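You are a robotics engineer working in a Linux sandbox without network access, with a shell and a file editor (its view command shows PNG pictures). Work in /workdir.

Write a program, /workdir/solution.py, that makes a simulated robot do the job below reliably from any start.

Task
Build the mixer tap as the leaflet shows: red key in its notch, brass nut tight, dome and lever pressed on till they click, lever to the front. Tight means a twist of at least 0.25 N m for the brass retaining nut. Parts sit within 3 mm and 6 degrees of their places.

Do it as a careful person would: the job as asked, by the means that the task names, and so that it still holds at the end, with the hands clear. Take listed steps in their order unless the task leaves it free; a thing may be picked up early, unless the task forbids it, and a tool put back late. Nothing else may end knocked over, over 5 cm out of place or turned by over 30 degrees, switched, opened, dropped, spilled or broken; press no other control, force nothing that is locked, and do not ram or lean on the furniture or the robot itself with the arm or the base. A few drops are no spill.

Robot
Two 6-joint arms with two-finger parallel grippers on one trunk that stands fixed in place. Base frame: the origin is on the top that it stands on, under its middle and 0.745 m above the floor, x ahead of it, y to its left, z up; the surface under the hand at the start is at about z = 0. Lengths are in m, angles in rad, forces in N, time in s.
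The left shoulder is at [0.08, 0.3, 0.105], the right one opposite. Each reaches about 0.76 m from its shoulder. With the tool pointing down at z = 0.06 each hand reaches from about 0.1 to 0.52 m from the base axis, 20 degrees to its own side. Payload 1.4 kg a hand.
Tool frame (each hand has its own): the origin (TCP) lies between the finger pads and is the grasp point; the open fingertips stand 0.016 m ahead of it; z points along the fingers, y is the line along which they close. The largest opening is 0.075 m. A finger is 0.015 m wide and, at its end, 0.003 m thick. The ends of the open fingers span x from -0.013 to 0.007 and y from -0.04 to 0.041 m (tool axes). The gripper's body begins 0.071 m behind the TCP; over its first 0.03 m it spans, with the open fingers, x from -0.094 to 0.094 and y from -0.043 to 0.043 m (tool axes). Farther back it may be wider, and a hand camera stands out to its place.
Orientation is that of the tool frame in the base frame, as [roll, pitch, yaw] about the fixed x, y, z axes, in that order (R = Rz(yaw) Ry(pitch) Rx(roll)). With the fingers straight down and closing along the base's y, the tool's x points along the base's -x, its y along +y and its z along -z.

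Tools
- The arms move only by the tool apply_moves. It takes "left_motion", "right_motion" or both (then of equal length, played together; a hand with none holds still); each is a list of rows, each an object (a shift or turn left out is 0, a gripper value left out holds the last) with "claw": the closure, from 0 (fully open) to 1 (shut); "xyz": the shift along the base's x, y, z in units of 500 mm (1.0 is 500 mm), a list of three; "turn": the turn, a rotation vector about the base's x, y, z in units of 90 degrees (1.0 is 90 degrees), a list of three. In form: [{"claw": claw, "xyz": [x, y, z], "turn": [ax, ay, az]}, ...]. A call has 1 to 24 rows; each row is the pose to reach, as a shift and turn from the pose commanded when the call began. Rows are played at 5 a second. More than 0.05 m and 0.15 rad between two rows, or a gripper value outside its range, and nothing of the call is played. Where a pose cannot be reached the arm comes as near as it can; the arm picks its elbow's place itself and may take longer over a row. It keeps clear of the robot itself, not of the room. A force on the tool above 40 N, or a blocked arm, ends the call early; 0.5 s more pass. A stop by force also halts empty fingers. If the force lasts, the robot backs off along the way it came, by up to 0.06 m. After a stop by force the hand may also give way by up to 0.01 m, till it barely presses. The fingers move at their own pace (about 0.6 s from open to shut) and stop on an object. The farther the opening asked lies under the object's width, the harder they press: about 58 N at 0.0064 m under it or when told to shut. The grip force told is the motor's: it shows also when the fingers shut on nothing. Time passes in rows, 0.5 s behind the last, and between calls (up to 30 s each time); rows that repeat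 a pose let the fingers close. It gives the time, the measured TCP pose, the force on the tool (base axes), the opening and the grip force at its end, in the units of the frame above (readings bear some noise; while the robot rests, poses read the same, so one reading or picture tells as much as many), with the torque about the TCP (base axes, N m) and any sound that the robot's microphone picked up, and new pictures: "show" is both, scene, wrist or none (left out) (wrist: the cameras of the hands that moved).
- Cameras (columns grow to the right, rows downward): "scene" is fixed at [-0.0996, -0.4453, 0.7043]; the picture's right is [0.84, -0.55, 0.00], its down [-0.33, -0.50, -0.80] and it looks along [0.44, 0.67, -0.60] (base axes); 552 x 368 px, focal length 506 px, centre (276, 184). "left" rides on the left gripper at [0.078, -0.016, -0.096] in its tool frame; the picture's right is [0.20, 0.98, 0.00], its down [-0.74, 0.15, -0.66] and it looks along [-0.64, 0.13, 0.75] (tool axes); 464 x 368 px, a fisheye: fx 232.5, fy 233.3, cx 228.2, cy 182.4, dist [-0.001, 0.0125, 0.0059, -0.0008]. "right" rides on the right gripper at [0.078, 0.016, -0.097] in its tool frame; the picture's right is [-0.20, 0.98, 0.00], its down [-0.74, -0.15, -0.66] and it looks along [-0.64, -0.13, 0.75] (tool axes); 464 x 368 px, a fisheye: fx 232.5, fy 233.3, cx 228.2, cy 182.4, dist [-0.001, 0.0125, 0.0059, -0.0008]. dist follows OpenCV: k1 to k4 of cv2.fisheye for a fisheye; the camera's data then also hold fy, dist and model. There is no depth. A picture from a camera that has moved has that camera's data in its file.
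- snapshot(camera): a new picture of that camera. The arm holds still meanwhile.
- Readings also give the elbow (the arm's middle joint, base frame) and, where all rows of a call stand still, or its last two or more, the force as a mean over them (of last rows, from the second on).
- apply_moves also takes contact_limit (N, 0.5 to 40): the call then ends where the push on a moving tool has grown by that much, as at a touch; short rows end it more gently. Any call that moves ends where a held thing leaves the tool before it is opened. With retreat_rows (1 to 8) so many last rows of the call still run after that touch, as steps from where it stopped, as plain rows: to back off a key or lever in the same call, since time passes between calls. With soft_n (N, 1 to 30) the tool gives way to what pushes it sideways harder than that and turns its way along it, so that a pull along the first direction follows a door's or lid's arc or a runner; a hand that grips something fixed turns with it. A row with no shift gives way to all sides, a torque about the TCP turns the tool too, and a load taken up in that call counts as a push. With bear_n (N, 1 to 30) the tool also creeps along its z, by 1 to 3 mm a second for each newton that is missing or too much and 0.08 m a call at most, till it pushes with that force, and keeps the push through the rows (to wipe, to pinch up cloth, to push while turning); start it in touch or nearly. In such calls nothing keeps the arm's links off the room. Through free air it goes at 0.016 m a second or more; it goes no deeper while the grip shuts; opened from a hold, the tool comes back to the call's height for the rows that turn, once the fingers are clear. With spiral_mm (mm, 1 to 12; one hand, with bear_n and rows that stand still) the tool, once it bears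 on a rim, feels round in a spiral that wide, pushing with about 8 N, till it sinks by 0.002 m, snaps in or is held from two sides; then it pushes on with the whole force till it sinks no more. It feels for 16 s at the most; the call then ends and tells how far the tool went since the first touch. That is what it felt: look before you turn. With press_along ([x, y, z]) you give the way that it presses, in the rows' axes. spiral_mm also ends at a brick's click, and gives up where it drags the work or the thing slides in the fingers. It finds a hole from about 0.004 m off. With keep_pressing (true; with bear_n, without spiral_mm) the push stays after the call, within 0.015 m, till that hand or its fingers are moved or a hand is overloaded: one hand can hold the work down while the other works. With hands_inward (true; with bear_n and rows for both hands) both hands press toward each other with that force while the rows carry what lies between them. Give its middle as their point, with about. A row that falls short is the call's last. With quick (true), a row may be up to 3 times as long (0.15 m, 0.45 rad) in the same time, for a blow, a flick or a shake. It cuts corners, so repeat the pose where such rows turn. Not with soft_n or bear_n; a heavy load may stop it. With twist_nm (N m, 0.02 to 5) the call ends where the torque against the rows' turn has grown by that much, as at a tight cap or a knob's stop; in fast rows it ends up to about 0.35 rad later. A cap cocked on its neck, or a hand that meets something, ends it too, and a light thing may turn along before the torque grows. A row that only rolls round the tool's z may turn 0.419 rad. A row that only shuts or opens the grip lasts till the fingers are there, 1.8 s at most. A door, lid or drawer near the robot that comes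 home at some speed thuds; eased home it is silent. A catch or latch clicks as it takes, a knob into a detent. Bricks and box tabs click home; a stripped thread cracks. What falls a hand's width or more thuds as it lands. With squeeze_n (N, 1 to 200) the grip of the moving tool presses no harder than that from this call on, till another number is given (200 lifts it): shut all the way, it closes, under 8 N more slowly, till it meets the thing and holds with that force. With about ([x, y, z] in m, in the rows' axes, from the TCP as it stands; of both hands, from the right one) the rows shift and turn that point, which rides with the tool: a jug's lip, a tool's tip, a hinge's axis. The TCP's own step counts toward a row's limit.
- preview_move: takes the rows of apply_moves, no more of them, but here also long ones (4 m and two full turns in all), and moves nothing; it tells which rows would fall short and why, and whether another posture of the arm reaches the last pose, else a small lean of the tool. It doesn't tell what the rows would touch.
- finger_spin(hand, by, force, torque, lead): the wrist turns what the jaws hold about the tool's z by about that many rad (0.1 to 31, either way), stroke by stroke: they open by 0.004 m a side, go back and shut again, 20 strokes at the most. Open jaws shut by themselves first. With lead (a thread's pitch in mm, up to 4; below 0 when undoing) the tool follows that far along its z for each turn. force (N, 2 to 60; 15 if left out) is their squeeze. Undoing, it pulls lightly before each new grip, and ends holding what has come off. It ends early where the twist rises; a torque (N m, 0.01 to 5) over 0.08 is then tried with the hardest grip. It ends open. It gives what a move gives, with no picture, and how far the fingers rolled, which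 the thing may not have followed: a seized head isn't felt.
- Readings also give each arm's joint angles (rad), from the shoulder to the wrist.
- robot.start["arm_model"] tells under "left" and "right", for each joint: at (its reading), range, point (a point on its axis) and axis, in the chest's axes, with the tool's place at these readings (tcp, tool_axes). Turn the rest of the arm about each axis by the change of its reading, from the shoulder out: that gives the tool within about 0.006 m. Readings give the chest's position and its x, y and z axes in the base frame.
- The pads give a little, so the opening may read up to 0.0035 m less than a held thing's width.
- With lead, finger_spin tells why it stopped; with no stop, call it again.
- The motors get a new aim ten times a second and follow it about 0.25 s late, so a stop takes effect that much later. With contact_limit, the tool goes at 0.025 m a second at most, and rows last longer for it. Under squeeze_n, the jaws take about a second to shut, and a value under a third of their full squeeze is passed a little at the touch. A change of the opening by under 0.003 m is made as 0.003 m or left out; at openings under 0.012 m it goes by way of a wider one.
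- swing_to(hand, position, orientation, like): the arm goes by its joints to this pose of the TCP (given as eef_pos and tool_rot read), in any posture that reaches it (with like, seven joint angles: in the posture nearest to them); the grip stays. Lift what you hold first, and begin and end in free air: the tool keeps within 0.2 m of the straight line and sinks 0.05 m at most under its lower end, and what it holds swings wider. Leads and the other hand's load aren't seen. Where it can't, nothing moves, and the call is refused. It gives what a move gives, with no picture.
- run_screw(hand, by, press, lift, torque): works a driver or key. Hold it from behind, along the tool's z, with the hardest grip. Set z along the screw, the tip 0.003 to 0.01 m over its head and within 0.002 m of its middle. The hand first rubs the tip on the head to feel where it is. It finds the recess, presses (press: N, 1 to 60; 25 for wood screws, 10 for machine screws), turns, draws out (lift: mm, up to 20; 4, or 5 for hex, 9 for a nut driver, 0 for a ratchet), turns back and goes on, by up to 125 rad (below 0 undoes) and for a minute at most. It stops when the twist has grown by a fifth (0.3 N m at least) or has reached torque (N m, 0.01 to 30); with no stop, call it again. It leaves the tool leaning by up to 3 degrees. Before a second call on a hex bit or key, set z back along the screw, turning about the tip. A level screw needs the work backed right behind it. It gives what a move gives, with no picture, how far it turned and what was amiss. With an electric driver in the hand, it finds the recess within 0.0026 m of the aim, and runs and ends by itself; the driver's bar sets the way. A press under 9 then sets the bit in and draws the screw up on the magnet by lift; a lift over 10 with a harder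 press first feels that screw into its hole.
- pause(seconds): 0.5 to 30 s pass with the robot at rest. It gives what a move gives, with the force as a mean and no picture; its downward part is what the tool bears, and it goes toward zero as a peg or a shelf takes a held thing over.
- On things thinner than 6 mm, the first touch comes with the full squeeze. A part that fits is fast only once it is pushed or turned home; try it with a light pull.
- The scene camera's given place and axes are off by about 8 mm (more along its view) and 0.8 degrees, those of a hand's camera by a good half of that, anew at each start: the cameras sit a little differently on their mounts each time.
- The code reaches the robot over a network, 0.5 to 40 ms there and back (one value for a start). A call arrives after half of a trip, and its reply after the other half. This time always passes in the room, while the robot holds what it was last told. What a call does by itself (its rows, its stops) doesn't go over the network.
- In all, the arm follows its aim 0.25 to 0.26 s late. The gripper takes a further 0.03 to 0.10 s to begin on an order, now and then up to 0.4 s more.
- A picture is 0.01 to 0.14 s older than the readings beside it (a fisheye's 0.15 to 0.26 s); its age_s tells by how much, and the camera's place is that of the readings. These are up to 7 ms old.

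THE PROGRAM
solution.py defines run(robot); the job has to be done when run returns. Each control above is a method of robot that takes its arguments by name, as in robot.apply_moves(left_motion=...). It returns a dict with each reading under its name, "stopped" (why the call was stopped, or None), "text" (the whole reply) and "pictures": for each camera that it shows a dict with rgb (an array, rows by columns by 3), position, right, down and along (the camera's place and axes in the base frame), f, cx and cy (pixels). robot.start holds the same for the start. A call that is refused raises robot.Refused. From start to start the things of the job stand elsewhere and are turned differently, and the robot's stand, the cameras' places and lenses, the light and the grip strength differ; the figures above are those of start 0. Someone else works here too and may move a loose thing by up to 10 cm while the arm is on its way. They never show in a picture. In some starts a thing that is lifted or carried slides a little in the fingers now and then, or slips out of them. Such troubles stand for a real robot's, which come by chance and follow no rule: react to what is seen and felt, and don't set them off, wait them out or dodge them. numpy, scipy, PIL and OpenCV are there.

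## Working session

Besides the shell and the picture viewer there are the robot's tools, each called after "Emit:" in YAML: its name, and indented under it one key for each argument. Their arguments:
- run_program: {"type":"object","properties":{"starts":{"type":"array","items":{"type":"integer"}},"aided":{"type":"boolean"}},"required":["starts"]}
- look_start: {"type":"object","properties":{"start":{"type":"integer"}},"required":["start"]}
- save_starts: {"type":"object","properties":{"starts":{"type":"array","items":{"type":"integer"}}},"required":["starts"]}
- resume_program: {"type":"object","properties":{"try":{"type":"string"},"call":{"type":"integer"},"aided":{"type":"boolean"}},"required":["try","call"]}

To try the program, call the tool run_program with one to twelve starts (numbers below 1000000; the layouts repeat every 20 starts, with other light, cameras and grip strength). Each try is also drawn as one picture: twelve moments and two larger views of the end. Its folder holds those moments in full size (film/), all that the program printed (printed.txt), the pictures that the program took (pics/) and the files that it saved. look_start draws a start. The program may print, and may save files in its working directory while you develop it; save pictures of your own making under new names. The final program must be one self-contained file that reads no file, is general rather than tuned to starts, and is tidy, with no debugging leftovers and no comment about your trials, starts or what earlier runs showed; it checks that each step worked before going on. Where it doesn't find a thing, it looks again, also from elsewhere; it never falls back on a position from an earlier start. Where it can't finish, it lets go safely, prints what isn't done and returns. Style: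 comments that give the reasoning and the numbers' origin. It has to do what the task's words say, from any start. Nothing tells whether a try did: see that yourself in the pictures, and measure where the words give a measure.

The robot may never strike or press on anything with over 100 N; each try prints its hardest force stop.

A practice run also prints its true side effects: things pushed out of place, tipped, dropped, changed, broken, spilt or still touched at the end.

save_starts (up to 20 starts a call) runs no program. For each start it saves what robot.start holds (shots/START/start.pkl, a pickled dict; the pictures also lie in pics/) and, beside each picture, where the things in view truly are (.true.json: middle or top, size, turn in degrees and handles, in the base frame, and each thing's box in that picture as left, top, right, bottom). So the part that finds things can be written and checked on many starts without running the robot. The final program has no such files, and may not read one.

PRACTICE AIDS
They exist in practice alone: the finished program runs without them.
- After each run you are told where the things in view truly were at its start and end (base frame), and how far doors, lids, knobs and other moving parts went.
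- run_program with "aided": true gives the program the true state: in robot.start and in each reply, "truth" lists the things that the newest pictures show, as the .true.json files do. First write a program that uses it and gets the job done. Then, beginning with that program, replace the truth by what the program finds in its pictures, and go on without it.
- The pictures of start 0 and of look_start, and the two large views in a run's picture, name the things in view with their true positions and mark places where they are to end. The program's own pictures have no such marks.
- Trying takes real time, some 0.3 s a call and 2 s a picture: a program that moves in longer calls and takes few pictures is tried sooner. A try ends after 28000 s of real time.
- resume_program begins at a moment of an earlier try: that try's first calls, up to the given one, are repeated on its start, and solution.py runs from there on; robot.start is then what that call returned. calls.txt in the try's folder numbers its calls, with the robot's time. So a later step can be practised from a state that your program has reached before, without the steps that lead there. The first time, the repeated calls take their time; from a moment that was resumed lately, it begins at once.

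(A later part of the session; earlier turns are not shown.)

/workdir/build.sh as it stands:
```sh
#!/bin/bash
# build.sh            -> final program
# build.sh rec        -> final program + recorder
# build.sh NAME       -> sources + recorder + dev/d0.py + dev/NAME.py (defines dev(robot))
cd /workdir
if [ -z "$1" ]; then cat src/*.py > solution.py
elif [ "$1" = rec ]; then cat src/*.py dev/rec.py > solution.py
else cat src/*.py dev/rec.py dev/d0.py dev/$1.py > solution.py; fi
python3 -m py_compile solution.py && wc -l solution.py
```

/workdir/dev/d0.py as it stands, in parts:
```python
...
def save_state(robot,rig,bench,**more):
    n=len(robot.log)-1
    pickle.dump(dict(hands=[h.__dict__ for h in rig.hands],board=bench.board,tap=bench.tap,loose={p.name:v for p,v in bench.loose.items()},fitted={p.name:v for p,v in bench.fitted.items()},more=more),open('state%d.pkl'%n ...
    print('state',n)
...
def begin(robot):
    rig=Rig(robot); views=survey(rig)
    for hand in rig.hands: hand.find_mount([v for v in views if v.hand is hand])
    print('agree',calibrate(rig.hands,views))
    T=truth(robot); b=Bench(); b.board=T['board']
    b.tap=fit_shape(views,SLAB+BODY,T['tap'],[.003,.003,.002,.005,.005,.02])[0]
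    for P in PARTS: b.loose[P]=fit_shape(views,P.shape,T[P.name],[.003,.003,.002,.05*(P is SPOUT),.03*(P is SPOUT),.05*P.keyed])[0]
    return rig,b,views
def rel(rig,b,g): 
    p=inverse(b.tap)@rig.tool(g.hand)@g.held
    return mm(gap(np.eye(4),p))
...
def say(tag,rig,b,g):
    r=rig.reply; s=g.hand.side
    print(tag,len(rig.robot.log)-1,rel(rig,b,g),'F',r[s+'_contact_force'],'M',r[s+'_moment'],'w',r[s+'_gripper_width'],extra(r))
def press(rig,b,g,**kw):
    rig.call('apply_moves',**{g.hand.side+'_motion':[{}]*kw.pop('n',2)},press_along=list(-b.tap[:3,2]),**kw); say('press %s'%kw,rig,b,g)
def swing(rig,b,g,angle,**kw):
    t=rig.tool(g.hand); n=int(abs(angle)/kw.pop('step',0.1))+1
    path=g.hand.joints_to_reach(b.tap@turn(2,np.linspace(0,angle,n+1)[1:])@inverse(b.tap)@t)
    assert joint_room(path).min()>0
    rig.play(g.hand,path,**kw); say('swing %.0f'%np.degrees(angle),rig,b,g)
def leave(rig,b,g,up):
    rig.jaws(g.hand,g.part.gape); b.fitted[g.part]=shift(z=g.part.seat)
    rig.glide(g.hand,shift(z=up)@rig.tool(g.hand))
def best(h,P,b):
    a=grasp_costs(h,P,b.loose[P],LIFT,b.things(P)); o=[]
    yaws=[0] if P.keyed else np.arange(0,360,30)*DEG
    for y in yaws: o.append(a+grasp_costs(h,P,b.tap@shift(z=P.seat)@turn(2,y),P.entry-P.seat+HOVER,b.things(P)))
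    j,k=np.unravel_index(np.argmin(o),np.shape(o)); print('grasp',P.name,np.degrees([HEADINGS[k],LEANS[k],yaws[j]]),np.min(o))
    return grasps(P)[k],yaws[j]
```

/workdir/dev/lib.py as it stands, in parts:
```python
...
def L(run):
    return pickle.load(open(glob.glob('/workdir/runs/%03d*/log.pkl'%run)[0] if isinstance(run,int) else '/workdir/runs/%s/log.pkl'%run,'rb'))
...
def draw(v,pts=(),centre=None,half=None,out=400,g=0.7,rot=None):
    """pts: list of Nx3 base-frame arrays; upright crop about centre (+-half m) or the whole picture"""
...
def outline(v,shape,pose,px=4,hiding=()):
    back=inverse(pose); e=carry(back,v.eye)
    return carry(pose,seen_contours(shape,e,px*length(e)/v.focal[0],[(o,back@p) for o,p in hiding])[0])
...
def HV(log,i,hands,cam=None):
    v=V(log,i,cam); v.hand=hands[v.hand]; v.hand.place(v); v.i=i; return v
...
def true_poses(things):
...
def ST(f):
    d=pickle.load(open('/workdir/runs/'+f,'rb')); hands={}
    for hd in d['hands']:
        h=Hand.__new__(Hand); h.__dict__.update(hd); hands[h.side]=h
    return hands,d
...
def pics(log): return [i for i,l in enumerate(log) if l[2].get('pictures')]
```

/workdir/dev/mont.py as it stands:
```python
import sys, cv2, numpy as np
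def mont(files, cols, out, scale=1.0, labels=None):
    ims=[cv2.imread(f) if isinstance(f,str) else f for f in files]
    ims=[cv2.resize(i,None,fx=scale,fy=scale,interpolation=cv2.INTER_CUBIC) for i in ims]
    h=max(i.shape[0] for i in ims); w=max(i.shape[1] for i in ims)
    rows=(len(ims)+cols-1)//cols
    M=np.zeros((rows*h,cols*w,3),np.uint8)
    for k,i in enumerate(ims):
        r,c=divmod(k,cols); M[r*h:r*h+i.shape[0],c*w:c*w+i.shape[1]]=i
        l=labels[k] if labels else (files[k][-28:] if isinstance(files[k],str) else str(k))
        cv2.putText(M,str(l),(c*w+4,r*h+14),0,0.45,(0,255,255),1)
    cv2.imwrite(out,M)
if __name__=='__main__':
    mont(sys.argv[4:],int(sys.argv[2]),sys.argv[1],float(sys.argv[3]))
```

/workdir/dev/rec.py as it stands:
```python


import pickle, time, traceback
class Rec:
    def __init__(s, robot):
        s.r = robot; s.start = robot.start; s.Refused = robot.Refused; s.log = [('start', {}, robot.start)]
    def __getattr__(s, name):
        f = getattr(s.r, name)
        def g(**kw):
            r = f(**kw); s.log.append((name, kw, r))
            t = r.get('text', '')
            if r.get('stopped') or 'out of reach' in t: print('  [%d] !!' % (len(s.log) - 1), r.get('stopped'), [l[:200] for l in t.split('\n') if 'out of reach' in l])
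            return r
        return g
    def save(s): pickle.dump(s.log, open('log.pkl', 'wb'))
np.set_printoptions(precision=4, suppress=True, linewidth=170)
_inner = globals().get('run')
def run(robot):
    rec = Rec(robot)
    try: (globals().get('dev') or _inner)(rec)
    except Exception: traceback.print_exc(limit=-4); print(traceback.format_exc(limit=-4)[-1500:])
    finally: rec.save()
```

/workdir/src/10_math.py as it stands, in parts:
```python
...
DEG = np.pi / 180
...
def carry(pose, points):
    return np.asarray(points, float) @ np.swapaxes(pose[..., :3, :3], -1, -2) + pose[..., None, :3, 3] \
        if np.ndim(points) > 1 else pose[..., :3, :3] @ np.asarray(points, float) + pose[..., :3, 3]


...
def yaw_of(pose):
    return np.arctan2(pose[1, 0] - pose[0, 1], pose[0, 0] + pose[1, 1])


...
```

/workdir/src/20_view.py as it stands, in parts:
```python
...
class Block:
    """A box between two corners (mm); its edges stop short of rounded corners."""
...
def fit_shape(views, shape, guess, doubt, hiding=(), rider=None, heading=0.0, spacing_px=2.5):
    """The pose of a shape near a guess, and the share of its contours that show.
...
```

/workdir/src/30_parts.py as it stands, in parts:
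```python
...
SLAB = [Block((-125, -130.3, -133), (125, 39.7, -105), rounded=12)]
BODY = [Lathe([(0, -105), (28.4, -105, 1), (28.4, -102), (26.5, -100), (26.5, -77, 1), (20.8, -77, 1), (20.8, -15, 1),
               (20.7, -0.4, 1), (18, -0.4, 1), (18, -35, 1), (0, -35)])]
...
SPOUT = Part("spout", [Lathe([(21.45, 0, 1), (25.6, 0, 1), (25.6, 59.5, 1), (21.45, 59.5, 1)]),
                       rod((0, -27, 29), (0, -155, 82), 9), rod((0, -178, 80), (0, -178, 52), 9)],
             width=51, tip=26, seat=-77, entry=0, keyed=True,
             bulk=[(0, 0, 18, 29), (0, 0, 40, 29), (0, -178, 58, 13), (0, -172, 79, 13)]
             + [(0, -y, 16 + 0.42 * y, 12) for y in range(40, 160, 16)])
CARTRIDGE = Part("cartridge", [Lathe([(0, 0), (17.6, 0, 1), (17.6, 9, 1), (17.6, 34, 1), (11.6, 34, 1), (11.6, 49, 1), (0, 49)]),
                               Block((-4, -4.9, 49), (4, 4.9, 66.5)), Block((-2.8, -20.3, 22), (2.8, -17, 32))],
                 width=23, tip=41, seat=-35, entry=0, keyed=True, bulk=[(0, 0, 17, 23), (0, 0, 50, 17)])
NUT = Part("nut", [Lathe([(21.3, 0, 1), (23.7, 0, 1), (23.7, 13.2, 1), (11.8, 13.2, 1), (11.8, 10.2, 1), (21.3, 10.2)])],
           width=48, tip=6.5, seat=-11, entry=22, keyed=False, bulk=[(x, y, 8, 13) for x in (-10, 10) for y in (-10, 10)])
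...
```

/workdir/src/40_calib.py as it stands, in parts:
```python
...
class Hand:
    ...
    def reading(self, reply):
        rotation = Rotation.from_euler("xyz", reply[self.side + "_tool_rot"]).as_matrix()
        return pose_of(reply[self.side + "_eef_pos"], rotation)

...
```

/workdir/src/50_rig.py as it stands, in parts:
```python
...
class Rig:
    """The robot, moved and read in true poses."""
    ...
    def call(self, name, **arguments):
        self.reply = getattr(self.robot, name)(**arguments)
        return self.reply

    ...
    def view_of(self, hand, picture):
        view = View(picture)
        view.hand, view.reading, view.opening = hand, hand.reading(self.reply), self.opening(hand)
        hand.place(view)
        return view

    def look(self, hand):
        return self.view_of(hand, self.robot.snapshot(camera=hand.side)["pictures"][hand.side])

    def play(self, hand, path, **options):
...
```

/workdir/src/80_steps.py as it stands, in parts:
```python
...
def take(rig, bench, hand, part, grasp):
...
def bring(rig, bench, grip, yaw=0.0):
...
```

```bash
cd /workdir; python3 - <<'E'
s=open('src/50_rig.py').read()
s=s.replace('''        return self.view_of(hand, self.robot.snapshot(camera=hand.side)["pictures"][hand.side])
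''','''        """A picture, after rows that stand still: it is a quarter second older than its reading."""
        self.call("apply_moves", **{hand.side + "_motion": [{}] * 2}, show="wrist")
        return self.view_of(hand, self.reply["pictures"][hand.side])
''')
open('src/50_rig.py','w').write(s)
E
cat > dev/m3.py <<'E'
def dev(robot):
    rig,b,views=begin(robot); h=rig.hands[0]
    G,y=best(h,SPOUT,b); g=take(rig,b,h,SPOUT,G); bring(rig,b,g,y); say('over',rig,b,g)
    press(rig,b,g,bear_n=25,spiral_mm=4); rig.look(h)
    leave(rig,b,g,0.07); save_state(robot,rig,b)
    G,y=best(h,CARTRIDGE,b); g=take(rig,b,h,CARTRIDGE,G); bring(rig,b,g,y); say('over',rig,b,g)
    save_state(robot,rig,b,held=g.held)
    press(rig,b,g,bear_n=12,spiral_mm=4); rig.look(h)
    save_state(robot,rig,b,held=g.held)
    for a in (6,-12,6):
        swing(rig,b,g,a*DEG,step=0.02,bear_n=8,press_along=list(-b.tap[:3,2]))
        if rel(rig,b,g)[2]<-26: break
    press(rig,b,g,bear_n=25); rig.look(h)
    leave(rig,b,g,0.05); rig.look(h); save_state(robot,rig,b)
    G,y=best(h,NUT,b); g=take(rig,b,h,NUT,G); bring(rig,b,g,y); say('over',rig,b,g)
    save_state(robot,rig,b,held=g.held)
E
./build.sh m3
```

```text
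1166 solution.py
```

Emit:
run_program:
  starts: [2]
  aided: true

```text
start 2: the program ran to its end; ended at 207 s after 115 calls; force stops 1, the hardest at 49 N; side effects: tap nut is still touched; picture: runs/012_start2/film.png
truly, at the start (base frame, m): granite offcut with the tap body middle [0.277, 0.084, 0.078], turned 2.0 degrees; swivel spout middle [0.415, 0.421, 0.034], turned 94.0 degrees; tap cartridge middle [0.431, -0.067, 0.043], turned -99.0 degrees; brass retaining nut middle [0.405, -0.19, 0.016], turned -90.0 degrees; chrome dome middle [0.305, -0.19, 0.023], turned -90.0 degrees; tap lever middle [0.294, -0.1, 0.025], turned -90.0 degrees; tap kit board middle [0.335, 0.11, 0.032], turned -90.0 degrees; mixer tap leaflet middle [0.599, 0.114, 0.133], turned -88.0 degrees
truly, at the end (base frame, m): granite offcut with the tap body middle [0.28, 0.087, 0.078], turned 2.0 degrees; swivel spout middle [0.412, 0.42, 0.034], turned 92.0 degrees; tap cartridge middle [0.279, 0.131, 0.153], turned -7.0 degrees; brass retaining nut middle [0.28, 0.131, 0.176], turned -89.0 degrees; chrome dome middle [0.305, -0.19, 0.023], turned -90.0 degrees; tap lever middle [0.295, -0.1, 0.025], turned -90.0 degrees; tap kit board middle [0.335, 0.11, 0.032], turned -90.0 degrees; mixer tap leaflet middle [0.599, 0.114, 0.133], turned -88.0 degrees
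mit at 49 N (the readings are from after the stop); the commanded pose is now the measured one []
state 56
grasp cartridge [ 7.5 28.   0. ] 6.752686918140636
  see cartridge [ 1.  -4.8  0.9 -1.4 -0.8  0.5] 0.65
  see cartridge [ 0.  -0.4 -0.1 -0.9 -0.2  0.3] 0.44
  see cartridge [-0.4  2.2 -1.   1.1 -0.   1.3] 0.43
  width 0.0218 [ 1.2 -0.9  0.6  0.2  0.5 -0. ]
  held [-0.1  0.4  0.3  0.   0.7 -0.3] 0.54
  tap [ 2.3  1.5  0.5 -0.1  0.1 -0.3] 0.47
  tap [ 0.5  1.1 -0.4 -0.  -0.1 -0. ] 0.47
  tap [ 0.5  0.6 -0.  -0.1 -0.   0.1] 0.46
over 78 [ 0.1 -0.6  4.   0.  -0.  -0.4] F [0.4, -1.7, 0.8] M [0.01, 0.03, 0.04] w 0.0218 ['stops so far: 1, the hardest at 49 N']
state 78
  [79] !! stopped in row 2 (left hand): it sank and bears again, or is held from two sides; the commanded pose is now the measured one []
press {'bear_n': 12, 'spiral_mm': 4} 79 [  2.8   0.2 -19.7  -1.6  -2.3  -0.8] F [1.1, -2.2, -0.1] M [0.04, 0.09, 0.01] w 0.0218 ['the left tool went since the first touch: [0.0003, 0.0008, -0.0055]', 'stops so far: 1, the hardest at 49 N', 'stopped in row 2 (left hand): it sank and bears again, or is held from two sides; the commanded pose is now the measured one']
state 80
swing 6 81 [  3.3  -0.  -21.7  -2.7  -3.5   3.7] F [-1.7, -1.2, 11.2] M [0.21, 0.07, -0.05] w 0.0216 ['stops so far: 1, the hardest at 49 N']
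swing -12 82 [  3.8  -1.  -23.3  -3.5  -3.7  -6.1] F [-2.9, -0.3, 7.5] M [0.08, 0.15, 0.18] w 0.0216 ['stops so far: 1, the hardest at 49 N']
swing 6 83 [  4.2  -1.4 -24.5  -3.5  -4.3  -2.6] F [-2.6, 3.3, 11.6] M [0.17, 0.08, -0.32] w 0.0216 ['stops so far: 1, the hardest at 49 N']
press {'bear_n': 25} 84 [  4.8  -1.3 -26.9  -4.1  -4.8  -2.4] F [-3.8, 1.3, 15.9] M [0.45, 0.22, -0.1] w 0.0216 ['stops so far: 1, the hardest at 49 N']
  [86] !! None ["left hand out of reach, approached as far as the arm can: row 1 (row 1: the arm can't take that pose from this posture; short by 0.0 m and 0.07 rad)"]
state 88
grasp nut [ 45.  33. 270.] 5.354608760326289
  see nut [-1.9 -3.1  3.6  0.   0.   0. ] 0.71
  see nut [ 0.2 -0.2 -1.   0.   0.   0. ] 0.48
  see nut [-0.1  0.2 -0.6  0.   0.   0. ] 0.41
  width 0.0481 [-0.8 -0.3 -1.3 -0.2 -0.3 -0.1]
  held [-0.4  0.3 -1.5  0.  -1.1 -0. ] 0.65
  tap [ 0.3 -1.  -1.  -0.  -0.1 -0.9] 0.42
  tap [-0.6 -0.1  1.   0.2 -0.   0.1] 0.43
  tap [ 1.  -0.1 -0.9 -0.1  0.1  0. ] 0.44
over 115 [  0.3   0.3  26.6  -0.2   0.3 -89.8] F [-0.4, 0.5, 0.0] M [0.08, 0.01, -0.09] w 0.0481 ['stops so far: 1, the hardest at 49 N']
state 115
```

```bash
cd /workdir; head -20 runs/012_start2/printed.txt | cut -c1-330; cat > /tmp/a.py <<'E'
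exec(open('dev/lib.py').read())
log=L(12); hands,d=ST('012_start2/state78.pkl'); I=[i for i in pics(log) if i>30]; print(I)
ims=[]
for i in I[:6]+[80,85,88]:
    if i not in I: continue
    v=HV(log,i,hands); ims.append(draw(v,out=400))
mont(ims,3,'viz/a.png')
E
python3 /tmp/a.py
```

```text
agree 539
grasp spout [292.5  23.    0. ] 0.7904166719844997
  see spout [ 1.3 -1.2 -0.6  0.5 -0.1  0. ] 0.63
  see spout [-0.2  0.2 -0.1 -0.2 -0.3 -0.3] 0.56
  see spout [-0.   0.1 -0.   0.2 -0.1  0.2] 0.58
  width 0.0507 [-0.8  0.6 -0.3 -0.  -0.  -0. ]
  [41] !! stopped in row 1 (left hand): the held thing left the tool; the commanded pose is now the measured one []
  held [ 0.1 -0.4 -0.2  0.  -0.1  0.8] 0.22
  tap [-0.1 -1.3 -1.5 -0.1  0.2 -0.1] 0.76
  tap [-0.2 -0.2  0.1 -0.1  0.1 -0. ] 0.79
  tap [ 0.8  1.1  0.  -0.  -0.   0.4] 0.78
over 52 [ 0.5  0.4  3.4  0.   0.  -0.2] F [-0.7, 0.1, -0.7] M [0.0, -0.03, -0.01] w 0.0 []
press {'bear_n': 25, 'spiral_mm': 4} 53 [  2.9  -2.5 -51.5  -3.2   1.1   3.1] F [-7.1, 3.3, 9.9] M [0.02, -0.02, 0.17] w 0.0 ['the left tool went since the first touch: [0.0013, 0.0002, 0.0018]']
  [56] !! stopped in row 2 (left hand): the force on the tool passed its limit at 49 N (the readings are from after the stop); the commanded pose is now the measured one []
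state 56
grasp cartridge [ 7.5 28.   0. ] 6.752686918140636
  see cartridge [ 1.  -4.8  0.9 -1.4 -0.8  0.5] 0.65
  see cartridge [ 0.  -0.4 -0.1 -0.9 -0.2  0.3] 0.44
  see cartridge [-0.4  2.2 -1.   1.1 -0.   1.3] 0.43
  width 0.0218 [ 1.2 -0.9  0.6  0.2  0.5 -0. ]
[33, 36, 38, 41, 43, 46, 51, 54, 59, 62, 65, 69, 71, 75, 78, 80, 85, 88, 92, 95, 99, 103, 105, 108, 114]
```

View /workdir/viz/a.png

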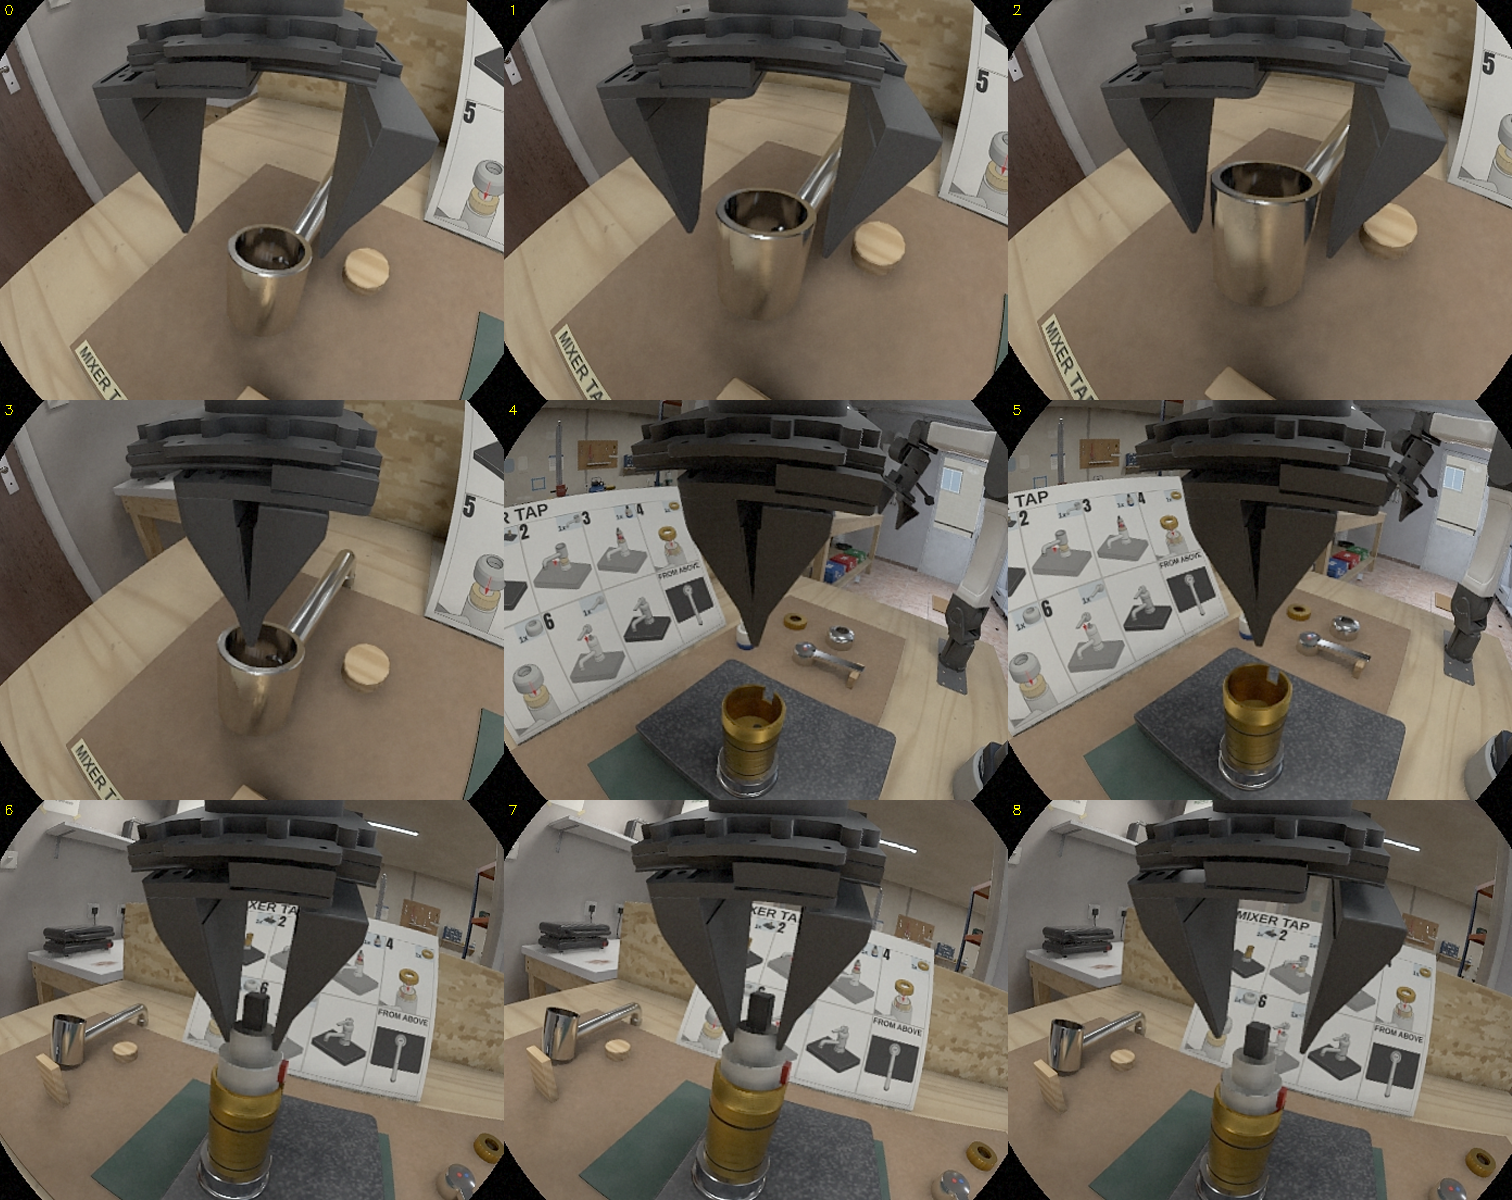

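```bash
cd /workdir; cat > /tmp/a.py <<'E'
exec(open('dev/lib.py').read())
log=L(12); hands,d=ST('012_start2/state78.pkl'); _,d2=ST('012_start2/state115.pkl')
ims=[]
N=[Block((-4,-21,-13),(4,-17.5,0))]
for i in (43,51,71,75,80,85,88,105,108,114):
    v=HV(log,i,hands); T=true_poses(log[i][2]['truth'])
    tap=fit_shape([v],SLAB+BODY,d['tap'] if i>60 else T['tap'],[.002]*3+[.005]*3)[0]
    ims.append(draw(v,[outline(v,N,tap,4)],centre=carry(tap,(0,0,0.005)),half=.032,out=380,g=.55))
    c=[t for t in log[i][2]['truth'] if 'cart' in t['name']]; print(i,round(np.degrees(yaw_of(tap)),1),c and (c[0]['centre'],c[0]['yaw'],c[0]['tilt']))
mont(ims,5,'viz/a.png')
E
python3 /tmp/a.py
```

```text
43 2.0 ([0.431, -0.067, 0.043], -99.0, 0)
51 2.4 ([0.431, -0.067, 0.043], -99.0, 0)
71 2.0 ([0.272, 0.128, 0.199], -1.0, 1)
75 2.0 ([0.278, 0.129, 0.186], -1.0, 1)
80 2.0 ([0.279, 0.131, 0.156], -3.0, 2)
85 2.0 ([0.279, 0.131, 0.153], -7.0, 4)
88 2.0 ([0.279, 0.131, 0.153], -7.0, 4)
105 1.4 ([0.279, 0.131, 0.153], -7.0, 4)
108 1.6 ([0.279, 0.131, 0.153], -7.0, 4)
114 1.6 ([0.279, 0.131, 0.153], -7.0, 4)
```

View /workdir/viz/a.png

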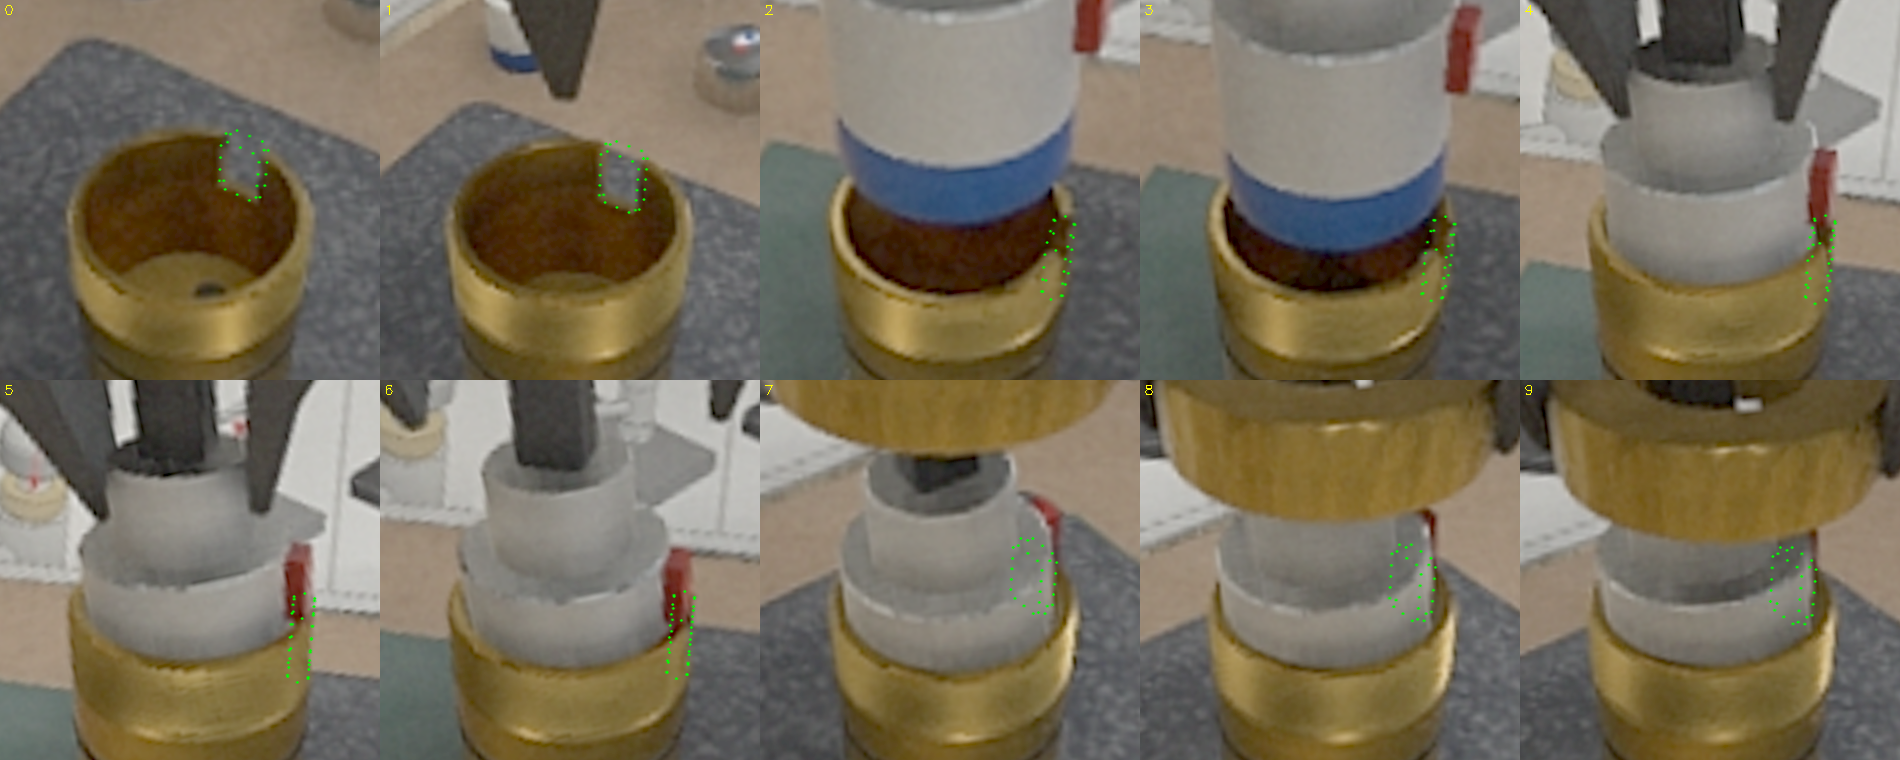

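```bash
cd /workdir && ls src dev && wc -l src/* dev/* && cat build.sh
```

```text
dev:
all.py
ba.py
ba2.py
base.py
bot.py
cache
cal4_left.pkl
cal4_right.pkl
calib_with_marks.py.txt
cam.py
d0.py
dims.py
e1.py
e2.py
e3.py
e4.py
finger.py
hands0.pkl
kin.py
lib.py
m1.py
m2.py
m3.py
mk.sh
mont.py
poses4.pkl
rec.py
s1.py

src:
10_math.py
20_view.py
30_parts.py
40_calib.py
50_rig.py
60_survey.py
70_plan.py
80_steps.py
     160 src/10_math.py
     322 src/20_view.py
      56 src/30_parts.py
     184 src/40_calib.py
     167 src/50_rig.py
      44 src/60_survey.py
      59 src/70_plan.py
      76 src/80_steps.py
      14 dev/all.py
      49 dev/ba.py
      54 dev/ba2.py
      41 dev/base.py
      57 dev/bot.py
       0 dev/cache
   17620 dev/cal4_left.pkl
    4154 dev/cal4_right.pkl
     224 dev/calib_with_marks.py.txt
      24 dev/cam.py
      60 dev/d0.py
      50 dev/dims.py
      23 dev/e1.py
      30 dev/e2.py
      27 dev/e3.py
      21 dev/e4.py
      48 dev/finger.py
       9 dev/hands0.pkl
      28 dev/kin.py
      80 dev/lib.py
      16 dev/m1.py
      14 dev/m2.py
      16 dev/m3.py
       2 dev/mk.sh
      14 dev/mont.py
       8 dev/poses4.pkl
      22 dev/rec.py
       5 dev/s1.py
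   23778 totalwc: dev/cache: Is a directory
```

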